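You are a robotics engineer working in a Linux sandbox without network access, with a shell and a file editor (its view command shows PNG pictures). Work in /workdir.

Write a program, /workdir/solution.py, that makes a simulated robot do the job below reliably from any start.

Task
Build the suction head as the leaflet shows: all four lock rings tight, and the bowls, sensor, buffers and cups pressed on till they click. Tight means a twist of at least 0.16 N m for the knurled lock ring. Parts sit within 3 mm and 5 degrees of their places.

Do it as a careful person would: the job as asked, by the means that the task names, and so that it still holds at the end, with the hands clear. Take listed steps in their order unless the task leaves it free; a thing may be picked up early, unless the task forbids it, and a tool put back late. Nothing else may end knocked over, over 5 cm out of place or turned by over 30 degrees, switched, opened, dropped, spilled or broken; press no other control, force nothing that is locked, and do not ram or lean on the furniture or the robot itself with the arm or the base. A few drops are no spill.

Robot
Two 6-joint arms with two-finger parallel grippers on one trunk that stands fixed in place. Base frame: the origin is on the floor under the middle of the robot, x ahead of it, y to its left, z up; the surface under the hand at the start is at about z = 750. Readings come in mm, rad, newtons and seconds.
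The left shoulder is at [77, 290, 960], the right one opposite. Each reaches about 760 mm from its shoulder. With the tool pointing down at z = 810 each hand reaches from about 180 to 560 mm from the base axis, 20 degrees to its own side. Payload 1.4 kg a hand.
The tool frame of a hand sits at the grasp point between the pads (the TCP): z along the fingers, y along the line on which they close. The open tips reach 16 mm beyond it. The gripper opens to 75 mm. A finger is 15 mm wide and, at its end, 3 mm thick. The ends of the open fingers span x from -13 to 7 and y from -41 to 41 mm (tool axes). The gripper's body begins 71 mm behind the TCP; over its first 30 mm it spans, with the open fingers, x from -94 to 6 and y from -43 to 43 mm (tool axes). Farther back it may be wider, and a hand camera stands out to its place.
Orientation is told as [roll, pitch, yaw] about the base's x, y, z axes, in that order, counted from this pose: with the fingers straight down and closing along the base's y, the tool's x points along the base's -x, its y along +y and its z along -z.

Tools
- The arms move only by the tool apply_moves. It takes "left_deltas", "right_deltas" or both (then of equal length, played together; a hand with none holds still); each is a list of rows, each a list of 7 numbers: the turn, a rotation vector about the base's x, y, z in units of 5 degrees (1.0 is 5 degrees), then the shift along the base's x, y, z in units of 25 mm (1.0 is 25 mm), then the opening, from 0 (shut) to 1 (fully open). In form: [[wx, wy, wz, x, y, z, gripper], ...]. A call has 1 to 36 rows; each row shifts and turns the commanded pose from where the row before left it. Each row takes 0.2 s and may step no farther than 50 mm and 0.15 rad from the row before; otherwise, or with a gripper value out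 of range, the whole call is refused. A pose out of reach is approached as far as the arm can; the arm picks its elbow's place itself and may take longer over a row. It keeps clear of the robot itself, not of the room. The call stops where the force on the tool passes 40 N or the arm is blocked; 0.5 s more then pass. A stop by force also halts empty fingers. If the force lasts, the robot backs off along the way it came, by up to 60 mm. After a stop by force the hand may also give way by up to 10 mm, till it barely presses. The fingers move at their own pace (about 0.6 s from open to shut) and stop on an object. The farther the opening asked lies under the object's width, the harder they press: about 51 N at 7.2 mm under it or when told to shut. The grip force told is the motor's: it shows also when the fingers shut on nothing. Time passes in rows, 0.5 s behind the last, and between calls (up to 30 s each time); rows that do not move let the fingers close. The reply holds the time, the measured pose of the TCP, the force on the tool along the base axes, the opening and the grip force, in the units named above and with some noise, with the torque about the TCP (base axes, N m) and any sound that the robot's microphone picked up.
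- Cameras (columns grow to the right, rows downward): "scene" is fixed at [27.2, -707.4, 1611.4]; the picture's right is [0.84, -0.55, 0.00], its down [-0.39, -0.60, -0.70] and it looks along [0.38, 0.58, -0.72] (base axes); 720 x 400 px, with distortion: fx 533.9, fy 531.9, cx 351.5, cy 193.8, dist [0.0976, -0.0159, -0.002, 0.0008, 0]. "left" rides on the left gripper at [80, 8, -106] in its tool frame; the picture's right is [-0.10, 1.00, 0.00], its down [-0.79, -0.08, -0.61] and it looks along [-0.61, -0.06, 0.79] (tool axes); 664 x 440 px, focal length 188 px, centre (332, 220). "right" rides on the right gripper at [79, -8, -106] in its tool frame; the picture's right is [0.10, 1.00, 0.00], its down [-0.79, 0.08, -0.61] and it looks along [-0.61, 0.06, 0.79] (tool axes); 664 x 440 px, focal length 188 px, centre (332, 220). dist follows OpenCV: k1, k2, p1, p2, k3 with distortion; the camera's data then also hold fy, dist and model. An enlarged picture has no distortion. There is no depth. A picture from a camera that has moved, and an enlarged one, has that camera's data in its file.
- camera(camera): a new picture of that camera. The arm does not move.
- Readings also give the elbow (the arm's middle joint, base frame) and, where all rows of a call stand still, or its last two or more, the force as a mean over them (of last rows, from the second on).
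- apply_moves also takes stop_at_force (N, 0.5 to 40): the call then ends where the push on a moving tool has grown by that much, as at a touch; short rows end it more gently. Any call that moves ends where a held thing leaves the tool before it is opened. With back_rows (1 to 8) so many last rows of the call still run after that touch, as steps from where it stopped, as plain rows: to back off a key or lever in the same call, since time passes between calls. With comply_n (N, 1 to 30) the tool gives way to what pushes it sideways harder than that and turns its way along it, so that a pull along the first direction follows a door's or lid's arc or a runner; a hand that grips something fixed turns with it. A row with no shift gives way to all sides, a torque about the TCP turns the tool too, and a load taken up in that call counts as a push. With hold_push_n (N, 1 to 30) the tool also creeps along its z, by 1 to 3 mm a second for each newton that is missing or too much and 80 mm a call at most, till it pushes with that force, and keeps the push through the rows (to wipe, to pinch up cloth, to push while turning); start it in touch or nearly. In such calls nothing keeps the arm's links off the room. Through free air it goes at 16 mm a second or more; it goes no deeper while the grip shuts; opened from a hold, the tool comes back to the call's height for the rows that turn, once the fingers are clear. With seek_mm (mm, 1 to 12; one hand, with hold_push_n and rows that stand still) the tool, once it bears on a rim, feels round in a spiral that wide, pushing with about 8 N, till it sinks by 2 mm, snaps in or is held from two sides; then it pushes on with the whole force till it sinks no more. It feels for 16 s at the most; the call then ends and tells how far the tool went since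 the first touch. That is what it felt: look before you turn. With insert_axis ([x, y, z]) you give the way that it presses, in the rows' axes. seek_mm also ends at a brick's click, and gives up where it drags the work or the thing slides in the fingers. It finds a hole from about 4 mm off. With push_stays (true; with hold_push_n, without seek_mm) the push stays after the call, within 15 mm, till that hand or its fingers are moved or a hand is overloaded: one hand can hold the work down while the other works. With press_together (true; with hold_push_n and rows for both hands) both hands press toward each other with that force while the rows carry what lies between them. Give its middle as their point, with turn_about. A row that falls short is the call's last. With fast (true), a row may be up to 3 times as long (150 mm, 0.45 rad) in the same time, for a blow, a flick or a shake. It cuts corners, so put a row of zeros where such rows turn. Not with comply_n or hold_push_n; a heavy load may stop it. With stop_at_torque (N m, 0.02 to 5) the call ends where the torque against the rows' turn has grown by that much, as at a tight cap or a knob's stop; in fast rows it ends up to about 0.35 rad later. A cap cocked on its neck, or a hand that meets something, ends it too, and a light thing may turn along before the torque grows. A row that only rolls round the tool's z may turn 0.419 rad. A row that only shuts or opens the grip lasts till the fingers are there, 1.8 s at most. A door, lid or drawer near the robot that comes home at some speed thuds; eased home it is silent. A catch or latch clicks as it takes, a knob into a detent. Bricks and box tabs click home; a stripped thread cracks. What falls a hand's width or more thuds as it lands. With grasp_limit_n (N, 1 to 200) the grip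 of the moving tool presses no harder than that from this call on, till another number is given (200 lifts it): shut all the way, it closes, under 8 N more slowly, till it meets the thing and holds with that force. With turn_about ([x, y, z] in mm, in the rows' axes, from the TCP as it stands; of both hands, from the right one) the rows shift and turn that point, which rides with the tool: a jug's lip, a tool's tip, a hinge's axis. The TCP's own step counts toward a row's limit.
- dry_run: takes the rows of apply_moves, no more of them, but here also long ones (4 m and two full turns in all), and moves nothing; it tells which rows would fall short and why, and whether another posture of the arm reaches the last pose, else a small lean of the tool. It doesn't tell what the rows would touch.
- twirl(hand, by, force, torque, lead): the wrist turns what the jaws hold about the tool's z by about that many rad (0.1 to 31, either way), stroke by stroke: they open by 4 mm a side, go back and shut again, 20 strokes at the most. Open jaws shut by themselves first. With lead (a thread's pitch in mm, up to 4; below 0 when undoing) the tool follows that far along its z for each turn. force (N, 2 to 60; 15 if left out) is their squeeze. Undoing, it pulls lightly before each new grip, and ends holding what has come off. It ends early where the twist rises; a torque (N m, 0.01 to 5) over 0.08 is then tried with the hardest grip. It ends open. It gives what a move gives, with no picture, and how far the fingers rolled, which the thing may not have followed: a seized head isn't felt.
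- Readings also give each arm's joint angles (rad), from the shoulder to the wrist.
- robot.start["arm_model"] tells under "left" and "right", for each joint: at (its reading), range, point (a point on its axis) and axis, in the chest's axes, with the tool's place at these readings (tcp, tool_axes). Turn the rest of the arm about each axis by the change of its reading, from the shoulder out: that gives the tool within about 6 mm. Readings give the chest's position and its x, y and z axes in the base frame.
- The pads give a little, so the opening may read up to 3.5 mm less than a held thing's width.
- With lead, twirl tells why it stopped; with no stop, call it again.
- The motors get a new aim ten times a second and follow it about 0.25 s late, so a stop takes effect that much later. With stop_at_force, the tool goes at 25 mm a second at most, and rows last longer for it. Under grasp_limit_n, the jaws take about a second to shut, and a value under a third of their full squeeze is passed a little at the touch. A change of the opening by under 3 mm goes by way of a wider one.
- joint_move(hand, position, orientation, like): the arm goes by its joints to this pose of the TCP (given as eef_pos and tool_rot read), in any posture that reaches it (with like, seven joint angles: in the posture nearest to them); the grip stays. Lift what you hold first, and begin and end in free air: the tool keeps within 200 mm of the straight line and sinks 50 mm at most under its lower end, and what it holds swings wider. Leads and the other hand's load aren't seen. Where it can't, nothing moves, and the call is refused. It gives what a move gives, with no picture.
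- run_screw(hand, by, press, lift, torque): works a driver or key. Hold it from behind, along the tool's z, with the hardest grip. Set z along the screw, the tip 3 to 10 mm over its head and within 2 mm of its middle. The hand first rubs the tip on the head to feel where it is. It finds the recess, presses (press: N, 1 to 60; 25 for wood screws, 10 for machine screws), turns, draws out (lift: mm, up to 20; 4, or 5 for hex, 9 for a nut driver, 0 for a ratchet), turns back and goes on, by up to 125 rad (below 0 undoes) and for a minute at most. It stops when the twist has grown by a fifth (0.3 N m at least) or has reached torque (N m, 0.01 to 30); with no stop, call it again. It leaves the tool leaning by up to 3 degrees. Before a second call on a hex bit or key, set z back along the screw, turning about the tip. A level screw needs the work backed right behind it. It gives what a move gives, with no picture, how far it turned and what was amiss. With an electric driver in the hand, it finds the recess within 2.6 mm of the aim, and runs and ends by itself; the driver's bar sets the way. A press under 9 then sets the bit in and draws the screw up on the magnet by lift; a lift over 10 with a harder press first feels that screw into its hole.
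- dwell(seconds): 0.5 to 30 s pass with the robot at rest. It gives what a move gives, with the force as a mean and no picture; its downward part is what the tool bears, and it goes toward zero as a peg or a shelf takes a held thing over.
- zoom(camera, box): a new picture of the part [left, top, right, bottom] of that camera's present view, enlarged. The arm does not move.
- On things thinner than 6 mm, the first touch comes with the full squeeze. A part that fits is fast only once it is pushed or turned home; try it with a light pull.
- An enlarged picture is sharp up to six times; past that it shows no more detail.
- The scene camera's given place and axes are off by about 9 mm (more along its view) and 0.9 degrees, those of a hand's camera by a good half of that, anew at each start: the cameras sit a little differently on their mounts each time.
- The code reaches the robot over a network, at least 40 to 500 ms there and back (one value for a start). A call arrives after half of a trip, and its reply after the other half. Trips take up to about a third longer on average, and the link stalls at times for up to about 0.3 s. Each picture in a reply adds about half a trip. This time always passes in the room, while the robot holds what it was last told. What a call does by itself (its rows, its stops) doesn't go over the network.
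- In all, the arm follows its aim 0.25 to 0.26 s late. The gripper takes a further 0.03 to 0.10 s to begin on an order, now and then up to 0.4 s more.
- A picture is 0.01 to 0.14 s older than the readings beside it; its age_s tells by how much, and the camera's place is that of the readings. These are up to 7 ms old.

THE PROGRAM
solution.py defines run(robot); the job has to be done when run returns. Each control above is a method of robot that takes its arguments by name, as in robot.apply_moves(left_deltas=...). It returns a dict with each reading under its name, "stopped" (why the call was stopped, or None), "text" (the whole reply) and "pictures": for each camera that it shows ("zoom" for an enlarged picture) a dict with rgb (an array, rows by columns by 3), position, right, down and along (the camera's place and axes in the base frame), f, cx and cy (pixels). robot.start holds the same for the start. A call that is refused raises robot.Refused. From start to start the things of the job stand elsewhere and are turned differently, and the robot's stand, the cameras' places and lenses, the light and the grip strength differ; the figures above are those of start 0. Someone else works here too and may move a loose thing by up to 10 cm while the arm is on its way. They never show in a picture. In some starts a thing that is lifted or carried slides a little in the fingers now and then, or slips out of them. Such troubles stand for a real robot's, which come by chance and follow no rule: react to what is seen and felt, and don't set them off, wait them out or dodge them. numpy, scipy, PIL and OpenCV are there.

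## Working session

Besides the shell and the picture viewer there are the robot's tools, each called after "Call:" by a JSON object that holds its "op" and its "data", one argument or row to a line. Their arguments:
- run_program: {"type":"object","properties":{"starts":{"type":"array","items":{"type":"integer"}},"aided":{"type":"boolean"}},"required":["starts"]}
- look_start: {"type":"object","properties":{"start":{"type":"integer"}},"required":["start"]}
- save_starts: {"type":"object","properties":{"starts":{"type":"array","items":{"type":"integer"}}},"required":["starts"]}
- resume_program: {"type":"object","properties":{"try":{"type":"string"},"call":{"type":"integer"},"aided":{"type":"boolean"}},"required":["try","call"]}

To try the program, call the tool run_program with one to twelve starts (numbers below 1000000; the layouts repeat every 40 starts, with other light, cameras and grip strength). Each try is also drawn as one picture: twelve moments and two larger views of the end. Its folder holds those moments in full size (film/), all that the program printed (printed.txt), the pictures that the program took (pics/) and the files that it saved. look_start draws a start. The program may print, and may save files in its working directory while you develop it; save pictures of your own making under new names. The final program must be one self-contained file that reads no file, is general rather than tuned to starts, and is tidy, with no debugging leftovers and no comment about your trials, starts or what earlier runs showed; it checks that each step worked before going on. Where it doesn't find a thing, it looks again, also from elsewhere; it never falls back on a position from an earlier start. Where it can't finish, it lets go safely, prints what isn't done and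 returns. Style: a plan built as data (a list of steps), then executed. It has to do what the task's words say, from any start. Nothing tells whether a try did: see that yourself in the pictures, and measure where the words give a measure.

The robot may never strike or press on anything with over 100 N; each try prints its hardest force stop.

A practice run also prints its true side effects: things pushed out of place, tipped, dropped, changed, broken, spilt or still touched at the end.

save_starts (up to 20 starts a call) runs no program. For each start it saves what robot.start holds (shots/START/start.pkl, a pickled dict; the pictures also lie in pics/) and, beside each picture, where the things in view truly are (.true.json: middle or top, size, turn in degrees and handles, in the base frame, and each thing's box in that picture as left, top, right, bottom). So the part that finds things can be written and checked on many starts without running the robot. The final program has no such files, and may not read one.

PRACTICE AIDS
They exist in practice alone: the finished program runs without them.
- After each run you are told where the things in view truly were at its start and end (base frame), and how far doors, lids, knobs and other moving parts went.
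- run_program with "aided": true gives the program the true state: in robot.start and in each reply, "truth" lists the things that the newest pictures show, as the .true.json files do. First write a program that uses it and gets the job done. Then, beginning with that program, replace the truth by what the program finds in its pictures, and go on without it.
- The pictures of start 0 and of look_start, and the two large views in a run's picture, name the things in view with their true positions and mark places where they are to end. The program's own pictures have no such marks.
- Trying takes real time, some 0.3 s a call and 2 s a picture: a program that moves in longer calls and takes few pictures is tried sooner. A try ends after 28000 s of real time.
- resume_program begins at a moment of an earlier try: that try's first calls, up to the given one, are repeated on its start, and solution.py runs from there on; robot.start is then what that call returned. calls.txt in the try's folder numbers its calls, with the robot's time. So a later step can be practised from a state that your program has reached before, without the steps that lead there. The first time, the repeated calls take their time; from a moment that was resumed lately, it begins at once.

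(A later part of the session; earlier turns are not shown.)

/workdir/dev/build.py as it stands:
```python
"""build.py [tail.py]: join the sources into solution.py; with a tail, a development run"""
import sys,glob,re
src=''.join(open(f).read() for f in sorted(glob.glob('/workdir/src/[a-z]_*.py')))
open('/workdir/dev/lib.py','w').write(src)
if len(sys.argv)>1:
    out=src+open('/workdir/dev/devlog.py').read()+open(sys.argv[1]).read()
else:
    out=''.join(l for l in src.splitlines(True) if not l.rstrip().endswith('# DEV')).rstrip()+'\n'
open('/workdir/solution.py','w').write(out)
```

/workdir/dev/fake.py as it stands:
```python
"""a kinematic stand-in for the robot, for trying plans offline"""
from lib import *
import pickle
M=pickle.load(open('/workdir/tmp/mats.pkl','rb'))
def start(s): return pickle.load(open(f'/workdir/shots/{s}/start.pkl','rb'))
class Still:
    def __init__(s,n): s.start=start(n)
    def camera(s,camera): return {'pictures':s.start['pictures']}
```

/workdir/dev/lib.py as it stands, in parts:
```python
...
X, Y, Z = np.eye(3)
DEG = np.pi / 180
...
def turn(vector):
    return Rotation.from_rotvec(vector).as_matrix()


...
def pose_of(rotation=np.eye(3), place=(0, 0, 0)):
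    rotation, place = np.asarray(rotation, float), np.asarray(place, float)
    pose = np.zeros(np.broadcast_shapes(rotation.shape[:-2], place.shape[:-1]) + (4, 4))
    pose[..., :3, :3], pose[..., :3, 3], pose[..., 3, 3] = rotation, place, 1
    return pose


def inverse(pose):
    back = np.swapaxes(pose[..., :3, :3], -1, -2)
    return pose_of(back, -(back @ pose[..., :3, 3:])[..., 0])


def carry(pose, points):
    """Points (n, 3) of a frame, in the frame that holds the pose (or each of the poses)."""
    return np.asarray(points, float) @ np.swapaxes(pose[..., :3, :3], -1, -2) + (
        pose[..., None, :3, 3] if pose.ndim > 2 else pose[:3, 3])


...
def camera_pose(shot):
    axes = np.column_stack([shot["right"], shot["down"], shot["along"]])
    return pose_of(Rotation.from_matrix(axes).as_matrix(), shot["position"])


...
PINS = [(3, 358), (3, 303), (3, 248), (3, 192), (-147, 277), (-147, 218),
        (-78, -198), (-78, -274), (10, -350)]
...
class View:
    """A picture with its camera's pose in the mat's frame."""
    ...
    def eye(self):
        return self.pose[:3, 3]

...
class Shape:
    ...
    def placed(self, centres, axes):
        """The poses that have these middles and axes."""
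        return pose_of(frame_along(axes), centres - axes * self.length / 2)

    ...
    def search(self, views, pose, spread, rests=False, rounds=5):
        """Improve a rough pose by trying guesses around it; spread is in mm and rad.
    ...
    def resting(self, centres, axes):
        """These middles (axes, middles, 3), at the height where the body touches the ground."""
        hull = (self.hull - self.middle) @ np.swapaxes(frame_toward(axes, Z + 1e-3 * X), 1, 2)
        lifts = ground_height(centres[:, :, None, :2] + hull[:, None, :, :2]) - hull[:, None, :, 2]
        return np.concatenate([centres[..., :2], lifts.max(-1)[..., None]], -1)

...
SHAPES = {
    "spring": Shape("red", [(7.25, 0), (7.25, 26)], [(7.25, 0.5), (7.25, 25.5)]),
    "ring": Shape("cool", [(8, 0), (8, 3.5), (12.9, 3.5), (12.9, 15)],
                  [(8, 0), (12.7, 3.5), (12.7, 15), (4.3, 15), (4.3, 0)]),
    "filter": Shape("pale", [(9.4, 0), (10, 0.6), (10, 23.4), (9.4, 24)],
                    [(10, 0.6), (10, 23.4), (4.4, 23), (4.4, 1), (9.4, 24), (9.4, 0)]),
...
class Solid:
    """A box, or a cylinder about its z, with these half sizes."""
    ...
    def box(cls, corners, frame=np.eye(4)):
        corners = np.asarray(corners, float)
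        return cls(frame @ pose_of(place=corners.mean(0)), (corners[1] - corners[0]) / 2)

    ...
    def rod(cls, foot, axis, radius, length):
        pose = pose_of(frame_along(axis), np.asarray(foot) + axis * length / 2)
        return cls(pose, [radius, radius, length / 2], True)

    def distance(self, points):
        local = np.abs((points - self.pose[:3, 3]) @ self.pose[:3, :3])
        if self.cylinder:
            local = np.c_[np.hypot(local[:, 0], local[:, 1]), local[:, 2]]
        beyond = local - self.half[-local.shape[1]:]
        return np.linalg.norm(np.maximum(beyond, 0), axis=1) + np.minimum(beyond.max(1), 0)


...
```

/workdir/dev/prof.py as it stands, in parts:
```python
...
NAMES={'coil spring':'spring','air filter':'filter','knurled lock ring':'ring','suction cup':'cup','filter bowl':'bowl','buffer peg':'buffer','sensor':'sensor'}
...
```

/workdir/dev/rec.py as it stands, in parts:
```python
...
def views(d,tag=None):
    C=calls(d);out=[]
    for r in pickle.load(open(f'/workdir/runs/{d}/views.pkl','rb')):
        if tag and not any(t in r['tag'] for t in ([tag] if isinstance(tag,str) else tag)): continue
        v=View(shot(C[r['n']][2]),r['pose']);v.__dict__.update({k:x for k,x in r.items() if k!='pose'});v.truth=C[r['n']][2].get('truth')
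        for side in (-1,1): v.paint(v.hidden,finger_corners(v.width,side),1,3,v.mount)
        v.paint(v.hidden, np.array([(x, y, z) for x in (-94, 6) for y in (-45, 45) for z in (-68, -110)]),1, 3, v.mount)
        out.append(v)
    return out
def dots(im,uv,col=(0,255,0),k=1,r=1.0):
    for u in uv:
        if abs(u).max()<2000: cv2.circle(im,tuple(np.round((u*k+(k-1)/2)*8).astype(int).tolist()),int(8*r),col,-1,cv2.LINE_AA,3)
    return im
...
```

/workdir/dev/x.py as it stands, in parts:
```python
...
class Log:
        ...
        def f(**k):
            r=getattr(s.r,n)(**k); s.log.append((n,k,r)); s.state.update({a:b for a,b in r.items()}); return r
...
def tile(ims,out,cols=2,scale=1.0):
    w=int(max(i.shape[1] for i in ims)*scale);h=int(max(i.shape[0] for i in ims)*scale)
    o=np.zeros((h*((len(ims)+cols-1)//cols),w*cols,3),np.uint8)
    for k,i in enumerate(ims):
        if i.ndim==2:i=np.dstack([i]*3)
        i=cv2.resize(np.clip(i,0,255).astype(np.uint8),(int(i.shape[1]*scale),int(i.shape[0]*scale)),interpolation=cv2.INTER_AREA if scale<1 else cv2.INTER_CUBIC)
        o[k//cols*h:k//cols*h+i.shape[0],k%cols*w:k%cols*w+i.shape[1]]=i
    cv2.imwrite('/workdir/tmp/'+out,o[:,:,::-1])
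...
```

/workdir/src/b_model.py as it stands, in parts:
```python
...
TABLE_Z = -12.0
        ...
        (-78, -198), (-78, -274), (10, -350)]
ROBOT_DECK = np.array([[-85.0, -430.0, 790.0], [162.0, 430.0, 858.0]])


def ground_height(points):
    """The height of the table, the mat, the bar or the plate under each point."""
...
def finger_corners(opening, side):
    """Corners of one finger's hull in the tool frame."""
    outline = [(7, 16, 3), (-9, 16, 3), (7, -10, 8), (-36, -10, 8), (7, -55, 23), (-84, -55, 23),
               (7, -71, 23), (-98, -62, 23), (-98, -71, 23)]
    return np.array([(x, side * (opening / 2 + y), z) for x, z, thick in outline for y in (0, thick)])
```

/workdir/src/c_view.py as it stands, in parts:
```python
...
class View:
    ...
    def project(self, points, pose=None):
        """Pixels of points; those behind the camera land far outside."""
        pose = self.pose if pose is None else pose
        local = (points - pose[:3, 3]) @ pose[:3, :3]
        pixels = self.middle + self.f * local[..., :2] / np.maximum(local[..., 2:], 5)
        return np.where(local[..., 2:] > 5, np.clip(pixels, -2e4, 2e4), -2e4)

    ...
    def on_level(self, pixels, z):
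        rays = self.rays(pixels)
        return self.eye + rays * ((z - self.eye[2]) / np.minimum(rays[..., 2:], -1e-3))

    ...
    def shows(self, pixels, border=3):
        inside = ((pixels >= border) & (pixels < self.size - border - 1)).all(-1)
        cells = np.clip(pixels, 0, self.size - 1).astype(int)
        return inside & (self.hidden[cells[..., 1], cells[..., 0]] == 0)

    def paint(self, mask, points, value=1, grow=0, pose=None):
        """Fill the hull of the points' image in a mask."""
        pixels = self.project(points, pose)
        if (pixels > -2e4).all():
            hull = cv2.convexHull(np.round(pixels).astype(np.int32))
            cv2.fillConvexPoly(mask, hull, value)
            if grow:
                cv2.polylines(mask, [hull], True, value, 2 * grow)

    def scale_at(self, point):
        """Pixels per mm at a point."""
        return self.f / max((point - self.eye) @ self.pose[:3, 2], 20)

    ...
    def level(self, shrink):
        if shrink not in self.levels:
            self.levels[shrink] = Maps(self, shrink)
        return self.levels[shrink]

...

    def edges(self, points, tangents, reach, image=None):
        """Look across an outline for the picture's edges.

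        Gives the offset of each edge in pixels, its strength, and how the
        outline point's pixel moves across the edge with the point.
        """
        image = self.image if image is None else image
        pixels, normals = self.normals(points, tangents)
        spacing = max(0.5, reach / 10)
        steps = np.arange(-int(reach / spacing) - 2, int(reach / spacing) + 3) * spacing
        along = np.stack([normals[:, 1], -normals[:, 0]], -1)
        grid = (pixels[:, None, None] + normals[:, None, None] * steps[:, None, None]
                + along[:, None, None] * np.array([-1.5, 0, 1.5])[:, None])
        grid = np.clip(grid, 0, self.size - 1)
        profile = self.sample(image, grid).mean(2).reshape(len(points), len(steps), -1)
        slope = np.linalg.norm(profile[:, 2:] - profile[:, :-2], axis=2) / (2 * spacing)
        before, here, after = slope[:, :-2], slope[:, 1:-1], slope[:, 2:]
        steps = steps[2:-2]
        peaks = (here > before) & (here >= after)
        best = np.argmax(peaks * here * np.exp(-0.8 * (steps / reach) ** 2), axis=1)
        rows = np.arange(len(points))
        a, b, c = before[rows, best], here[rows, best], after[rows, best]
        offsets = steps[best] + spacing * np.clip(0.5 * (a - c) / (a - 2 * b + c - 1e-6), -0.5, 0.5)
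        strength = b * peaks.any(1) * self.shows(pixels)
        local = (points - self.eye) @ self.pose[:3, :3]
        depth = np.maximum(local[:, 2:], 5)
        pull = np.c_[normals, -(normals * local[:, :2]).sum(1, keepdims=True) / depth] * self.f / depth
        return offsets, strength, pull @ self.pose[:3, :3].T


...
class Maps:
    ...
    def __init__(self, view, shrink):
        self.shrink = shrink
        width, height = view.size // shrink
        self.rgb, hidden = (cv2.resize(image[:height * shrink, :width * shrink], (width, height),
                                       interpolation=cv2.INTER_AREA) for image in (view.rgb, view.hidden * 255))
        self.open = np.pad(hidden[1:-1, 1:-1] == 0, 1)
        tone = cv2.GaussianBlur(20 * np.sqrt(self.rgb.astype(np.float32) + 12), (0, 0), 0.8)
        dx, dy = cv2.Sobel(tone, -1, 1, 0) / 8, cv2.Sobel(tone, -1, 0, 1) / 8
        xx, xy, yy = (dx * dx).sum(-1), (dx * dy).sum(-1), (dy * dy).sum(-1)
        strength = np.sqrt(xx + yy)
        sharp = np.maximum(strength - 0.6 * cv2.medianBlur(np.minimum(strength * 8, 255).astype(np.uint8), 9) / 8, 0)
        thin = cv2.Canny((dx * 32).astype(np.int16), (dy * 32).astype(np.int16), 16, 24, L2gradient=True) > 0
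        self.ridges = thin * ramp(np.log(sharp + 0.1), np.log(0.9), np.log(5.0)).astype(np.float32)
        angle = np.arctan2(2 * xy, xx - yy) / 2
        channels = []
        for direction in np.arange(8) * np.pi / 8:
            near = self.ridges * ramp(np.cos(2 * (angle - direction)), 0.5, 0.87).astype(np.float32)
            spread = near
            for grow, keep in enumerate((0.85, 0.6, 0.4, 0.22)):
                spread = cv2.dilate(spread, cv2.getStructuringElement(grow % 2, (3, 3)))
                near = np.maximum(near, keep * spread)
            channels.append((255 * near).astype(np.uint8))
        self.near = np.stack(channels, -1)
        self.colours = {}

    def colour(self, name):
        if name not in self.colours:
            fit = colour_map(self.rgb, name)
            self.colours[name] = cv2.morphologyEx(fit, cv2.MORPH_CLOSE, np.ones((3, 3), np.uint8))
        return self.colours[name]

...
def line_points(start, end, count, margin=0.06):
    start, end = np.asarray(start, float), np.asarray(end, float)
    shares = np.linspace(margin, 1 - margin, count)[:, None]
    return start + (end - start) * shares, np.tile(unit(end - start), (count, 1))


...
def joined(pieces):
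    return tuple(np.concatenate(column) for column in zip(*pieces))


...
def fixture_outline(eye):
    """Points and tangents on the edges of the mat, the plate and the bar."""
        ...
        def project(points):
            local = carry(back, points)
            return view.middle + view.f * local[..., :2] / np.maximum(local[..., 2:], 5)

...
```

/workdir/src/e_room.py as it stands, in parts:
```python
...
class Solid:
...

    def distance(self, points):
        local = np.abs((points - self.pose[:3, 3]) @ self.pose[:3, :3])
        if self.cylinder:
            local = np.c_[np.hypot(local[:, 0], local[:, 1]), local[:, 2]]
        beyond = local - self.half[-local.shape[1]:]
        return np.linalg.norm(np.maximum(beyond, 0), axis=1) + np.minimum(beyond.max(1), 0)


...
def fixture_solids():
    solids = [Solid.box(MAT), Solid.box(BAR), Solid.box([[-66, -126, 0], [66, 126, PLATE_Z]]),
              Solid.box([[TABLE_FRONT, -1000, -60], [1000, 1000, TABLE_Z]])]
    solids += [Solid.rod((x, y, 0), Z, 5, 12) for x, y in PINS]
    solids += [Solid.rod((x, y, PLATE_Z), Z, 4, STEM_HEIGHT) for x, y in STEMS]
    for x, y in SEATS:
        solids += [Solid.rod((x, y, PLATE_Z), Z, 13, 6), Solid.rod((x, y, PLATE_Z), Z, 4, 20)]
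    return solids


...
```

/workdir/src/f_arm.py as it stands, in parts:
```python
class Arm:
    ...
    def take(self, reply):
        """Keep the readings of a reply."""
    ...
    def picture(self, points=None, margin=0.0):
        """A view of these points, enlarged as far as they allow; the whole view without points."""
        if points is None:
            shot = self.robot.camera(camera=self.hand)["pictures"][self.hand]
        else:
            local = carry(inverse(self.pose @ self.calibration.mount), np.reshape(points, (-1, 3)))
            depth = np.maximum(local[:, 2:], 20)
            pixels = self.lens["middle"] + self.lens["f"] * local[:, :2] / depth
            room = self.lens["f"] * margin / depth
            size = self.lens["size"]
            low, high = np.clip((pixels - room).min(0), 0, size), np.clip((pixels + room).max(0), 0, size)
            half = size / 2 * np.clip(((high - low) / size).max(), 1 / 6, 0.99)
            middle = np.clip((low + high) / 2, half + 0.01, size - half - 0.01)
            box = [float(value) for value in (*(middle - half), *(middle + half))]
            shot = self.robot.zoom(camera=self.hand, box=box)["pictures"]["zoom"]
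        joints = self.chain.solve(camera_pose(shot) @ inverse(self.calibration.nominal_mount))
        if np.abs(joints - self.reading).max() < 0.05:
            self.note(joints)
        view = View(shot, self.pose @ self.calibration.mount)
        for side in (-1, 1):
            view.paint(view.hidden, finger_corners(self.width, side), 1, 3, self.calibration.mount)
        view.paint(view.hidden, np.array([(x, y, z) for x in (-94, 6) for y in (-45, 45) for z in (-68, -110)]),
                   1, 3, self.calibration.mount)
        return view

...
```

View /workdir/tmp/a.png

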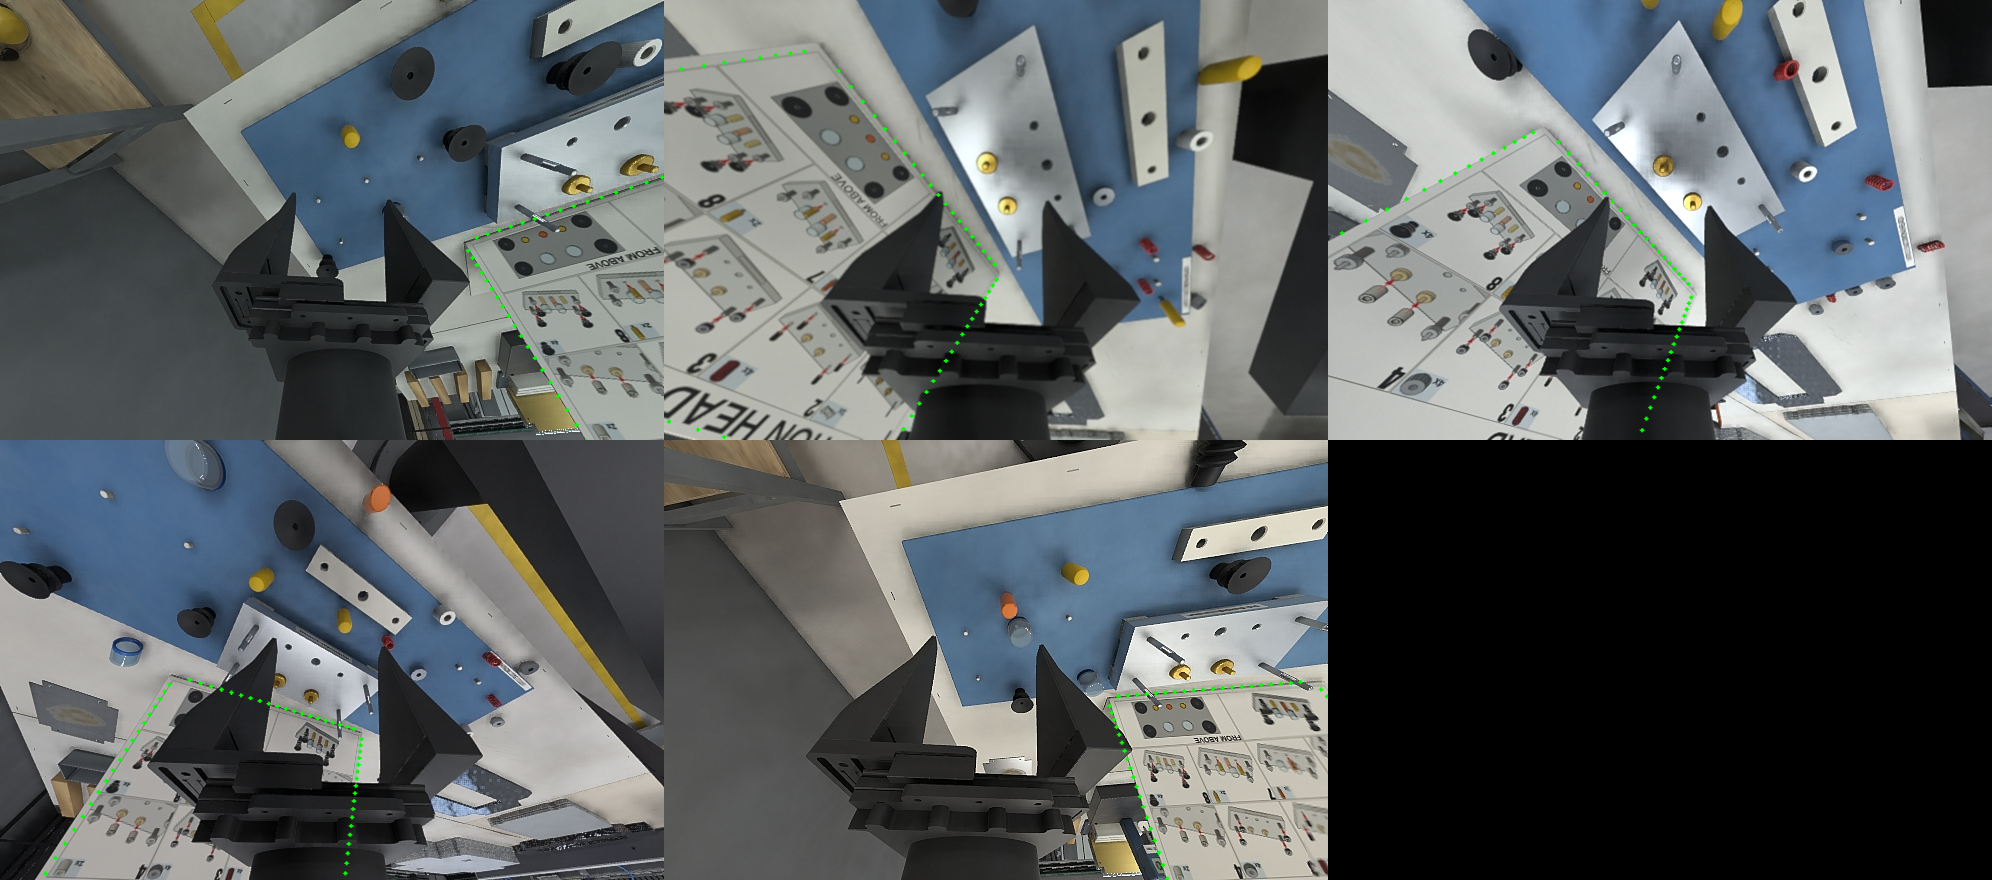

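```bash
cd /workdir && cat > src/e_search.py <<'EOF'
# ---------------------------------------------------------------- finding things

@dataclass(eq=False)
class Part:
    kind: str
    pose: np.ndarray

    @property
    def shape(self):
        return SHAPES[self.kind]

    @property
    def middle(self):
        return carry(self.pose, self.shape.middle)

    @property
    def hull(self):
        return carry(self.pose, self.shape.hull)

    @property
    def solid(self):
        return Solid.rod(self.pose[:3, 3], self.pose[:3, 2], self.shape.radius, self.shape.length)

    def hide_in(self, views):
        for view in views:
            view.hide(self.hull, int(0.8 * view.scale_at(self.middle)) + 1)

    def overlaps(self, other):
        return other.solid.distance(self.middle[None])[0] < 0.6 * self.shape.radius


def views_of(views, point, most=4):
    """The views that show a point best."""
    probes = point + np.array([(x, y, 0) for x in (-14, 0, 14) for y in (-14, 0, 14)])
    worth = [view.shows(view.project(probes)).mean() * min(view.scale_at(point), 3) for view in views]
    return [views[index] for index in np.argsort(worth)[::-1][:most] if worth[index] > 0.15]


def busy_patches(views, low, high):
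    """The middles of the patches of ground where the views show edges that nothing explains,
    the busiest first, and how busy they are."""
    x, y = np.meshgrid(*(np.arange(a + PATCH / 2, b, PATCH) for a, b in zip(low, high)))
    points = np.c_[x.ravel(), y.ravel(), np.zeros(x.size)]
    points[:, 2] = ground_height(points) + 10
    total, count = np.zeros(len(points)), np.zeros(len(points))
    for view in views:
        ahead = view.on_level(view.size / 2, 0)
        maps = view.maps(ahead)
        scale = view.scale_at(ahead) / maps.shrink
        ridges = (np.maximum(maps.ridges - 0.3, 0) + 0.3 * maps.colour("red")) * maps.open
        marks, tangents = fixture_outline(view.eye)
        lines = view.project(marks[:, None] + tangents[:, None] * [[-6], [6]]) / maps.shrink
        cv2.polylines(ridges, list(lines[(lines > -1e3).all((1, 2))].astype(np.int32)), False, 0, 4)
        cells = maps.cells(view.project(points))
        shown = maps.open.ravel()[cells]
        total += np.sqrt(cv2.GaussianBlur(ridges, (0, 0), 9 * scale).ravel()[cells] * scale) * shown
        count += shown
    busy = total / (count + 0.3)
    order = np.argsort(-busy)
    return points[order], busy[order]


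def best_guess(views, shape, patch, axes, steps):
    """The best of a grid of resting poses in a patch, and its score."""
    grid = (np.arange(steps) + 0.5) * PATCH / steps - PATCH / 2
    centres = patch + np.array([(x, y, 0) for x in grid for y in grid])
    centres = shape.resting(np.tile(centres, (len(axes), 1, 1)), axes)
    scores = shape.score(views, centres, axes)
    best = np.unravel_index(np.argmax(scores), scores.shape)
    return shape.placed(centres[best], axes[best[0]]), scores[best]


def all_axes(count):
    """Directions spread evenly over the sphere."""
    heights = 1 - (2 * np.arange(count) + 1) / count
    return level(2.39996 * np.arange(count)) * np.sqrt(1 - heights ** 2)[:, None] + heights[:, None] * Z


def find_parts(views, wanted, known, low=AREA[0], high=AREA[1]):
    """Find up to so many parts of each kind between two corners, besides the known ones:
    first those that stand, then, where edges are left over, those that lean or lie."""
    wanted, found = dict(wanted), []
    for part in known:
        part.hide_in(views)
    for axes, steps, most, tilt in ((Z[None], 10, 170, 0), (all_axes(120), 8, 16, 12 * DEG)):
        kinds = [kind for kind in wanted if wanted[kind]]
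        patches, busy = busy_patches(views, low, high) if kinds else ([], np.zeros(0))
        patches = [(patch, views_of(views, patch)) for patch in patches[:min(most, (busy > 0.06).sum())]]
        guesses = []
        for kind in kinds:
            shape = SHAPES[kind]
            rough = [(*best_guess(seen, shape, patch, axes, steps), seen) for patch, seen in patches if seen]
            for pose, score, seen in sorted(rough, key=lambda guess: -guess[1])[:3 * wanted[kind] + 2]:
                if score > 0.2:
                    pose, score = shape.search(seen, pose, (2.0, tilt), True, 4)
                    guesses.append((score, Part(kind, pose), seen))
        for score, part, seen in sorted(guesses, key=lambda guess: -guess[0]):
            print('  guess', part.kind, part.middle, part.pose[:3, 2], round(score, 2), len(seen)) if score > 0.3 else 0  # DEV
            if (wanted[part.kind] and not any(part.overlaps(other) for other in known + found)
                    and part.shape.score(seen, part.middle[None, None], part.pose[None, :3, 2]) > SURE):
                wanted[part.kind] -= 1
                found.append(part)
                part.hide_in(views)
    return found


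def leaflet_solid(views=()):
    """The leaflet and its stand, fitted to the views; without views, all the room it may take."""
    lean, half, height = turn(28 * DEG * Y), 208, 300
    if not views:
        return Solid.box([[0, -260, 0], [200, 330, height + 10]], pose_of(lean, [105, 0, TABLE_Z]))
    corners = np.array([(0, -half, 0), (0, half, 0), (0, half, height), (0, -half, height)]) @ lean.T
    points, tangents = joined([line_points(a, b, 20) for a, b in zip(corners, np.roll(corners, -1, 0))])
    generator, best = np.random.default_rng(0), np.array([145, 35, 0.0])
    for number, narrow in enumerate((1, 0.15, 0.09, 0.05, 0.03)):
        tries = best + generator.standard_normal((300 if number else 3000, 3)) * [35, 50, 0.12] * narrow
        poses = pose_of(turn(tries[:, 2:] * Z), tries * [1, 1, 0] + TABLE_Z * Z)
        scores = sum(view.edge_score(carry(poses, points), tangents, 2 if number < 3 else 1) for view in views)
        best, pose = tries[np.argmax(scores)], poses[np.argmax(scores)]
    return Solid.box([[-8, -half - 12, 0], [150, half + 12, height + 10]], pose @ pose_of(lean))


EOF
python3 - <<'EOF'
s=open('/workdir/src/c_view.py').read()
s=s.replace('''    def paint(self, mask, points, value=1, grow=0, pose=None):
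        """Fill the hull of the points' image in a mask."""
        pixels = self.project(points, pose)
        if (pixels > -2e4).all():
            hull = cv2.convexHull(np.round(pixels).astype(np.int32))
            cv2.fillConvexPoly(mask, hull, value)
            if grow:
                cv2.polylines(mask, [hull], True, value, 2 * grow)
''','''    def hide(self, points, grow, pose=None):
        """Leave the hull of the points' image, grown by so many pixels, out of all fits."""
        pixels = self.project(points, pose)
        if (pixels > -2e4).all():
            hull = cv2.convexHull(np.round(pixels).astype(np.int32))
            cv2.fillConvexPoly(self.hidden, hull, 1)
            cv2.polylines(self.hidden, [hull], True, 1, 2 * grow)
            for maps in self.levels.values():
                maps.cover(self.hidden)
''')
s=s.replace('''        self.rgb, hidden = (cv2.resize(image[:height * shrink, :width * shrink], (width, height),
                                       interpolation=cv2.INTER_AREA) for image in (view.rgb, view.hidden * 255))
        self.open = np.pad(hidden[1:-1, 1:-1] == 0, 1)
''','''        self.rgb = cv2.resize(view.rgb[:height * shrink, :width * shrink], (width, height),
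                              interpolation=cv2.INTER_AREA)
        self.cover(view.hidden)
''')
s=s.replace('''    def colour(self, name):''','''    def cover(self, hidden):
        height, width = self.rgb.shape[:2]
        hidden = hidden[self.shrink // 2::self.shrink, self.shrink // 2::self.shrink]
        self.open = np.pad(hidden[1:height - 1, 1:width - 1] == 0, 1)

    def colour(self, name):''')
s=s.replace('''    def edges(self, points, tangents, reach, image=None):''','''    def edge_score(self, guesses, tangents, shrink):
        """How many points of each guess at an outline (guesses, points, 3) lie on fitting edges."""
        maps, normals = self.level(shrink), self.normals(guesses[0], tangents)[1]
        across = np.round(np.arctan2(normals[:, 1], normals[:, 0]) * 8 / np.pi).astype(int) % 8
        cells = maps.cells(self.project(guesses))
        return (maps.near.ravel()[cells * 8 + across] * maps.open.ravel()[cells]).sum(1) / 255

    def edges(self, points, tangents, reach, image=None):''')
open('/workdir/src/c_view.py','w').write(s)
s=open('/workdir/src/f_arm.py').read()
s=s.replace('''            view.paint(view.hidden, finger_corners(self.width, side), 1, 3, self.calibration.mount)
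        view.paint(view.hidden, np.array([(x, y, z) for x in (-94, 6) for y in (-45, 45) for z in (-68, -110)]),
                   1, 3, self.calibration.mount)''','''            view.hide(finger_corners(self.width, side), 3, self.calibration.mount)
        view.hide(HAND_CORNERS, 3, self.calibration.mount)''')
open('/workdir/src/f_arm.py','w').write(s)
s=open('/workdir/src/b_model.py').read()
s=s.replace('''ROBOT_DECK = np.array([[-85.0, -430.0, 790.0], [162.0, 430.0, 858.0]])
''','''AREA = np.array([[-252.0, -480.0], [156.0, 528.0]])
PATCH = 24.0
SURE = 0.47
COUNTS = {"spring": 4, "ring": 4, "filter": 2, "bowl": 2, "sensor": 1, "buffer": 2, "cup": 4}
ROBOT_DECK = np.array([[-85.0, -430.0, 790.0], [162.0, 430.0, 858.0]])
HAND_CORNERS = np.array([(x, y, z) for x in (-94, 6) for y in (-45, 45) for z in (-68, -110)])
''')
open('/workdir/src/b_model.py','w').write(s)
s=open('/workdir/dev/rec.py').read()
s=s.replace("v.paint(v.hidden,finger_corners(v.width,side),1,3,v.mount)","v.hide(finger_corners(v.width,side),3,v.mount)").replace("v.paint(v.hidden, np.array([(x, y, z) for x in (-94, 6) for y in (-45, 45) for z in (-68, -110)]),1, 3, v.mount)","v.hide(HAND_CORNERS,3,v.mount)")
open('/workdir/dev/rec.py','w').write(s)
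EOF
python3 dev/build.py; cd dev; cat > findt.py <<'EOF'
from prof import *
import sys,json,time
M=pickle.load(open('/workdir/tmp/mats.pkl','rb'))
for d in sys.argv[1:]:
    V=views(d,'tile');t=time.time();F=find_parts(V,COUNTS,[]);s=int(d.split('start')[1])%40
    print(d,len(V),'found',len(F),{k:n-sum(p.kind==k for p in F) for k,n in COUNTS.items() if n-sum(p.kind==k for p in F)},'%.1f s'%(time.time()-t))
    T=json.load(open(f'/workdir/shots/{s}/pics/000_scene.true.json'))['things']
    for t in T:
        p=carry(inverse(M[s]),t['centre']);c=[f for f in F if f.kind==NAMES[t['name']] and np.linalg.norm(f.middle-p)<25]
        if not c or t['tilt']>5: print('  ',t['name'],p,t['tilt'],'MISSED' if not c else np.degrees(np.arccos(c[0].pose[2,2])))
EOF
python3 findt.py 011_start11
```

```text
  guess spring [-174.04  304.28   13.  ] [0. 0. 1.] 0.92 2
  guess spring [-26.96 327.15  13.  ] [0. 0. 1.] 0.9 2
  guess spring [-92.83 230.03  13.  ] [0. 0. 1.] 0.87 4
  guess buffer [-140.9  -208.02   28.  ] [0. 0. 1.] 0.87 3
  guess cup [  65.56 -281.23   18.  ] [0. 0. 1.] 0.86 3
  guess spring [-92.44 389.53  13.  ] [0. 0. 1.] 0.85 3
  guess sensor [-117.9  -285.72   30.  ] [0. 0. 1.] 0.85 4
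  guess sensor [-117.72 -285.69   30.  ] [0. 0. 1.] 0.84 4
  guess ring [-122.24  311.04    7.5 ] [0. 0. 1.] 0.84 2
  guess ring [-122.17  311.1     7.5 ] [0. 0. 1.] 0.84 2
  guess filter [-134.41  381.8    12.  ] [0. 0. 1.] 0.82 2
  guess bowl [ -70.12 -273.     18.5 ] [0. 0. 1.] 0.82 4
  guess cup [-210.01   88.29    6.  ] [0. 0. 1.] 0.81 3
  guess ring [-175.82  152.25    7.5 ] [0. 0. 1.] 0.81 4
  guess buffer [-144.77  207.68   28.  ] [0. 0. 1.] 0.81 4
  guess bowl [  47.52 -158.56   18.5 ] [0. 0. 1.] 0.8 3
  guess buffer [-145.02  208.28   28.  ] [0. 0. 1.] 0.8 4
  guess ring [-140.7   438.69   -4.5 ] [0. 0. 1.] 0.8 1
  guess ring [-55.1  234.49   7.5 ] [0. 0. 1.] 0.8 3
  guess ring [-140.64  438.6    -4.5 ] [0. 0. 1.] 0.79 1
  guess cup [-210.26   87.86    6.  ] [0. 0. 1.] 0.78 4
  guess cup [-107.44  -10.03   18.  ] [0. 0. 1.] 0.74 4
  guess cup [-107.56  -10.1    18.  ] [0. 0. 1.] 0.73 4
  guess ring [ -69.19 -273.55    7.5 ] [0. 0. 1.] 0.61 4
  guess filter [-121.85  313.18   12.  ] [0. 0. 1.] 0.55 2
  guess filter [-122.18  313.25   12.  ] [0. 0. 1.] 0.55 2
  guess filter [ -70.53 -276.06   12.  ] [0. 0. 1.] 0.5 4
  guess ring [-133.62  383.58    7.5 ] [0. 0. 1.] 0.5 2
  guess ring [-133.64  383.58    7.5 ] [0. 0. 1.] 0.5 2
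  guess ring [  47.19 -160.19    7.5 ] [0. 0. 1.] 0.49 3
  guess bowl [-215.28  361.93   18.5 ] [0. 0. 1.] 0.47 3
  guess bowl [-215.43  361.41   18.5 ] [0. 0. 1.] 0.47 2
  guess buffer [21.06 39.   61.4 ] [0. 0. 1.] 0.47 3
  guess ring [-217.79  357.95   -4.5 ] [0. 0. 1.] 0.45 3
  guess ring [145.6  -45.94  -4.5 ] [0. 0. 1.] 0.43 3
  guess ring [ 28.37 -30.83  40.9 ] [0. 0. 1.] 0.43 4
  guess filter [-57.88 233.9   12.  ] [0. 0. 1.] 0.43 3
  guess filter [ 26.7  -34.82  45.4 ] [0. 0. 1.] 0.43 4
  guess filter [-138.96  435.15    0.  ] [0. 0. 1.] 0.42 1
  guess bowl [-211.52  -68.06   18.5 ] [0. 0. 1.] 0.42 4
  guess filter [  45.53 -156.83   12.  ] [0. 0. 1.] 0.41 3
  guess ring [139.73 453.14  -4.5 ] [0. 0. 1.] 0.4 1
  guess bowl [-50.92 234.7   18.5 ] [0. 0. 1.] 0.38 3
  guess bowl [-215.06  -37.2    18.5 ] [0. 0. 1.] 0.37 4
  guess bowl [-181.62  297.29   18.5 ] [0. 0. 1.] 0.32 2
  guess cup [-215.19  -70.39    6.  ] [0. 0. 1.] 0.31 4
  guess filter [143.21 453.58   1.44] [-0.2   0.91  0.36] 0.65 1
  guess cup [-217.94  -68.47    3.21] [-0.97  0.    0.25] 0.65 4
  guess cup [-217.9   -68.19    2.98] [-0.97  0.01  0.26] 0.64 4
  guess filter [147.27  67.36   2.53] [0.85 0.06 0.53] 0.62 3
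  guess filter [ 28.69 -33.12  47.82] [ 0.25  0.21 -0.94] 0.55 4
  guess cup [139.59 448.51   8.47] [-0.57 -0.1   0.82] 0.54 1
  guess filter [-188.31  299.19   13.05] [0.12 0.02 0.99] 0.52 3
  guess filter [132.97 -70.92   2.16] [ 0.88 -0.1   0.47] 0.49 3
  guess cup [152.51  69.58  12.55] [ 0.78  0.55 -0.31] 0.44 3
  guess cup [-242.59  -69.6     7.07] [1.   0.01 0.05] 0.35 4
011_start11 16 found 19 {} 10.2 s
   air filter [-229.  368.   -3.] 90 MISSED
   suction cup [-229.  -62.    3.] 75 75.77542766290408
```

```bash
cd /workdir && python3 - <<'EOF'
s=open('src/e_room.py').read()
s=s.replace('''    def distance(self, points):''','''    @property
    def corners(self):
        signs = np.array([(x, y, z) for x in (-1, 1) for y in (-1, 1) for z in (-1, 1)])
        return carry(self.pose, signs * self.half)

    def distance(self, points):''')
s=s.replace('''    solids += [Solid.rod((x, y, 0), Z, 5, 12) for x, y in PINS]
''','''    return solids + post_solids()


def post_solids():
    solids = [Solid.rod((x, y, 0), Z, 5, 12) for x, y in PINS]
''')
open('src/e_room.py','w').write(s)
s=open('src/e_search.py').read()
s=s.replace('''    for part in known:
        part.hide_in(views)
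''','''    for part in known:
        part.hide_in(views)
    for view in views:
        for post in post_solids():
            view.hide(post.corners, 1)
''')
s=s.replace("for patch, seen in patches if seen]","for patch, seen in patches if len(seen) > 1]").replace("(all_axes(120), 8, 16, 12 * DEG)","(all_axes(120), 8, 24, 12 * DEG)")
s=s.replace("        guesses = []\n","        guesses = []\n        print('  patches', len(patches), [(*p[:2].astype(int).tolist(), round(float(b), 2)) for (p, _), b in zip(patches, busy)] if tilt else '')  # DEV\n")
s=s.replace("if score > 0.3 else 0","if score > 0.3 and tilt else 0")
s=s.replace('''    return Solid.box([[-8, -half - 12, 0], [150, half + 12, height + 10]], pose @ pose_of(lean))''','''    return Solid.box([[-8, -half - 12, 0], [150, half + 12, height + 10]], pose @ pose_of(lean))''')
open('src/e_search.py','w').write(s)
s=open('dev/findt.py').read()
s=s.replace("t=time.time();","t=time.time();L=leaflet_solid([v for v in views(d,'wide') if v.eye[2]>220][:8]);[v.hide(L.corners[:4],1) for v in V];")
open('dev/findt.py','w').write(s)
EOF
python3 dev/build.py; cd dev; python3 findt.py 011_start11 010_start2 010_start18 010_start0 011_start1
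```

```text
  patches 170 
  patches 24 [(-192, 300, 0.44), (-192, 276, 0.43), (-192, 324, 0.41), (-216, -60, 0.41), (-240, -60, 0.4), (144, 444, 0.39), (144, 60, 0.39), (-216, -84, 0.38), (-192, 348, 0.37), (120, -60, 0.36), (144, -60, 0.36), (120, -36, 0.35), (144, -12, 0.35), (144, -36, 0.34), (120, -12, 0.34), (144, 36, 0.34), (120, -84, 0.34), (144, 84, 0.34), (120, 12, 0.33), (144, 12, 0.32), (-48, -276, 0.32), (-192, 252, 0.31), (-216, 348, 0.31), (-240, -84, 0.29)]
  guess filter [148.75  91.6    2.5 ] [0.85 0.03 0.53] 0.77 2
  guess ring [-194.66  256.17   13.02] [1.   0.02 0.03] 0.77 3
  guess bowl [ -67.69 -272.87   19.5 ] [-0.    0.07 -1.  ] 0.76 4
  guess ring [-194.64  280.93   13.05] [ 1.   -0.01  0.04] 0.76 3
  guess ring [-195.68  301.89   13.16] [ 1.   -0.03 -0.04] 0.75 3
  guess cup [-217.94  -68.47    3.21] [-0.97  0.    0.25] 0.65 4
  guess cup [-217.9   -68.19    2.98] [-0.97  0.01  0.26] 0.64 4
  guess filter [147.27  67.36   2.53] [0.85 0.06 0.53] 0.62 3
  guess bowl [150.4   71.48  11.68] [ 0.86 -0.03  0.52] 0.61 2
  guess filter [-215.82  359.51   -0.26] [0.06 0.98 0.16] 0.6 3
  guess ring [124.62 -70.23   1.34] [ 0.9  -0.03  0.44] 0.6 3
  guess ring [127.02 -28.83   1.34] [ 0.9  -0.03  0.44] 0.58 3
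  guess bowl [149.06  69.17  11.76] [-0.24 -0.82  0.53] 0.57 3
  guess bowl [137.61 -44.06  11.27] [ 0.88 -0.04  0.47] 0.55 3
  guess bowl [141.66  45.39  11.52] [ 0.87 -0.03  0.5 ] 0.54 3
  guess filter [-188.31  299.19   13.05] [0.12 0.02 0.99] 0.52 3
  guess filter [135.38  44.41   2.18] [-0.88 -0.02 -0.47] 0.5 3
  guess cup [146.14  69.11  13.66] [ 0.51  0.75 -0.41] 0.39 2
  guess cup [-242.59  -69.6     7.07] [1.   0.01 0.05] 0.35 4
  guess cup [-247.24  -72.63    8.79] [-0.92  0.39 -0.05] 0.31 4
011_start11 16 found 19 {} 15.5 s
   air filter [-229.  368.   -3.] 90 MISSED
   knurled lock ring [-152.  445.   -5.] 0 MISSED
   suction cup [-229.  -62.    3.] 75 75.77542766290408
  patches 170 
  patches 24 [(-192, 276, 0.44), (-192, 300, 0.44), (-192, 324, 0.42), (-192, 348, 0.37), (144, 444, 0.35), (-216, -228, 0.35), (-240, -228, 0.33), (-192, 252, 0.32), (144, -60, 0.31), (120, 468, 0.3), (144, -36, 0.29), (144, -84, 0.29), (144, -12, 0.28), (-192, 372, 0.28), (144, -108, 0.27), (144, 36, 0.26), (144, 12, 0.25), (144, -132, 0.25), (-144, -444, 0.23), (-216, -204, 0.22), (-168, 60, 0.22), (120, 84, 0.22), (-240, -12, 0.21), (-240, 300, 0.21)]
  guess cup [-219.79 -225.31    3.72] [-0.93  0.08  0.35] 0.61 3
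  guess cup [-233.59 -229.42   11.55] [ 0.04  0.32 -0.95] 0.45 2
  guess cup [-216.48 -220.34   10.76] [-1.   -0.07  0.04] 0.42 3
  guess cup [140.67  38.5   14.33] [-0.86 -0.09 -0.5 ] 0.36 2
  guess cup [141.14  27.82  14.18] [-0.87 -0.07 -0.48] 0.32 2
010_start2 16 found 19 {} 7.5 s
   knurled lock ring [-209.  375.   -2.] 26 0.0
   suction cup [-218. -215.    3.] 75 69.29974736793208
  patches 170 
  patches 24 [(-72, 420, 0.5), (-192, 300, 0.45), (-192, 276, 0.45), (-48, 420, 0.43), (-192, 324, 0.42), (-216, -108, 0.4), (-192, 348, 0.38), (-240, -108, 0.37), (144, -156, 0.33), (144, -132, 0.33), (144, -108, 0.32), (-192, 252, 0.32), (144, -60, 0.32), (144, 12, 0.32), (-72, 396, 0.32), (144, -84, 0.32), (144, -36, 0.32), (144, -12, 0.31), (-192, 372, 0.3), (-240, -84, 0.29), (-240, 372, 0.29), (144, 36, 0.28), (-24, 444, 0.28), (-216, -132, 0.27)]
  guess ring [-194.49  313.67   13.  ] [ 1.   -0.    0.03] 0.78 3
  guess ring [-194.49  257.26   13.  ] [ 1.   -0.    0.03] 0.78 3
  guess ring [-194.48  277.8    13.05] [ 1.   -0.01  0.04] 0.78 3
  guess ring [-194.53  314.28   13.06] [ 1.   -0.03  0.04] 0.76 3
  guess spring [-61.85 417.76  -1.83] [-0.07 -0.97  0.24] 0.72 2
  guess ring [-194.42  357.56   12.76] [-1.   -0.03 -0.03] 0.68 2
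  guess cup [-221.27 -109.5     3.11] [-0.97  0.01  0.25] 0.63 4
  guess spring [-60.5  409.8    2.67] [-0.09  0.32 -0.94] 0.55 3
  guess spring [-60.93 410.78   2.52] [-0.06  0.28 -0.96] 0.53 2
  guess cup [-223.81 -116.83    5.67] [0.41 0.76 0.5 ] 0.33 4
  guess cup [-230.18 -105.22    7.88] [-0.2  -0.14  0.97] 0.33 3
010_start18 16 found 19 {} 9.9 s
   coil spring [-228.61  357.24   -5.  ] 90 0.0
   coil spring [-67.63 417.89  -5.  ] 90 76.04159236349722
   suction cup [-208.14 -114.33    3.  ] 75 75.51874586735353
   knurled lock ring [-30.59 446.2   -5.  ] 0 MISSED
  patches 170 
  patches 24 [(-192, 276, 0.44), (-192, 300, 0.44), (-192, 324, 0.42), (120, 36, 0.39), (120, 12, 0.38), (120, 60, 0.37), (120, -12, 0.37), (-192, 348, 0.37), (120, -36, 0.36), (120, -84, 0.36), (120, -60, 0.35), (120, -108, 0.34), (-192, 252, 0.32), (144, -108, 0.32), (120, 108, 0.31), (144, -84, 0.31), (144, 12, 0.3), (144, -12, 0.3), (120, 84, 0.3), (144, -36, 0.3), (-192, 372, 0.3), (120, -132, 0.29), (144, -60, 0.28), (-240, -12, 0.26)]
  guess cup [138.77  21.03   8.52] [-0.15 -0.53  0.83] 0.36 3
010_start0 16 found 18 {'cup': 1} 7.2 s
   suction cup [  35. -398.   18.] 0 MISSED
  patches 170 
  patches 24 [(-192, 300, 0.44), (-192, 324, 0.42), (-192, 276, 0.42), (144, 444, 0.38), (-192, 348, 0.38), (120, -252, 0.36), (144, -252, 0.32), (144, 108, 0.32), (120, 468, 0.3), (-192, 372, 0.3), (144, -12, 0.29), (144, 12, 0.29), (144, -276, 0.29), (144, -36, 0.28), (144, 36, 0.27), (144, -228, 0.27), (120, -228, 0.27), (-96, 444, 0.26), (-192, 252, 0.26), (-120, 444, 0.25), (120, -276, 0.25), (144, -60, 0.25), (-240, -60, 0.24), (-144, -60, 0.23)]
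  guess ring [-194.66  373.3    13.05] [ 1.   -0.01  0.04] 0.83 2
  guess bowl [ 139.7  -250.42    4.94] [-0.99  0.14 -0.03] 0.78 2
  guess ring [-194.75  282.84   13.05] [ 1.   -0.01  0.04] 0.76 3
  guess ring [-194.73  256.79   13.05] [ 1.   -0.01  0.04] 0.76 3
  guess ring [-194.62  307.47   13.02] [1.   0.02 0.03] 0.75 3
  guess bowl [-203.77  346.26   19.95] [-0.04  0.13  0.99] 0.6 2
  guess ring [-192.95  357.11   12.87] [-0.98 -0.22 -0.01] 0.6 2
  guess bowl [ 132.53 -250.11   10.52] [-0.23 -0.18  0.96] 0.54 2
  guess bowl [ 133.23 -243.26   11.2 ] [ 0.11 -0.77 -0.63] 0.5 2
  guess bowl [-204.17  335.15   22.05] [-0.   -0.35 -0.94] 0.5 2
011_start1 16 found 19 {} 7.9 s
   knurled lock ring [-108.  447.   -5.] 0 MISSED
```

```bash
cd /workdir/dev && cat > deck.py <<'EOF'
from rec import *
from fake import *
out=[]
def wire(im,pr,box):
    C=Solid.box(box).corners
    for i in range(8):
        for j in range(i):
            if bin(i^j).count('1')==1: dots(im,pr(np.linspace(C[i],C[j],25)),r=1.2)
    return im
for s in (2,5,9,14):
    p=start(s)['pictures']['scene'];v=View(p,camera_pose(p));im=np.clip(255*(p['rgb']/255.)**0.5,0,255).astype(np.uint8)
    out.append(cv2.resize(wire(im,v.project,ROBOT_DECK),(792,440))[:,:664])
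for d,s in (('010_start2',2),('010_start18',18)):
    V=[v for v in views(d,'wide')];f=np.linspace([162,-430,858],[162,430,858],30)
    v=max(V,key=lambda v:v.shows(v.project(carry(inverse(M[s]),f))).sum());im=np.clip(255*(v.rgb/255.)**0.5,0,255).astype(np.uint8)
    out.append(wire(im,lambda p:v.project(carry(inverse(M[s]),p)),ROBOT_DECK))
cv2.imwrite('/workdir/tmp/a.png',np.vstack([np.hstack(out[i:i+3]) for i in range(0,6,3)])[...,::-1])
EOF
python3 deck.py
```

```text
(no output)
```

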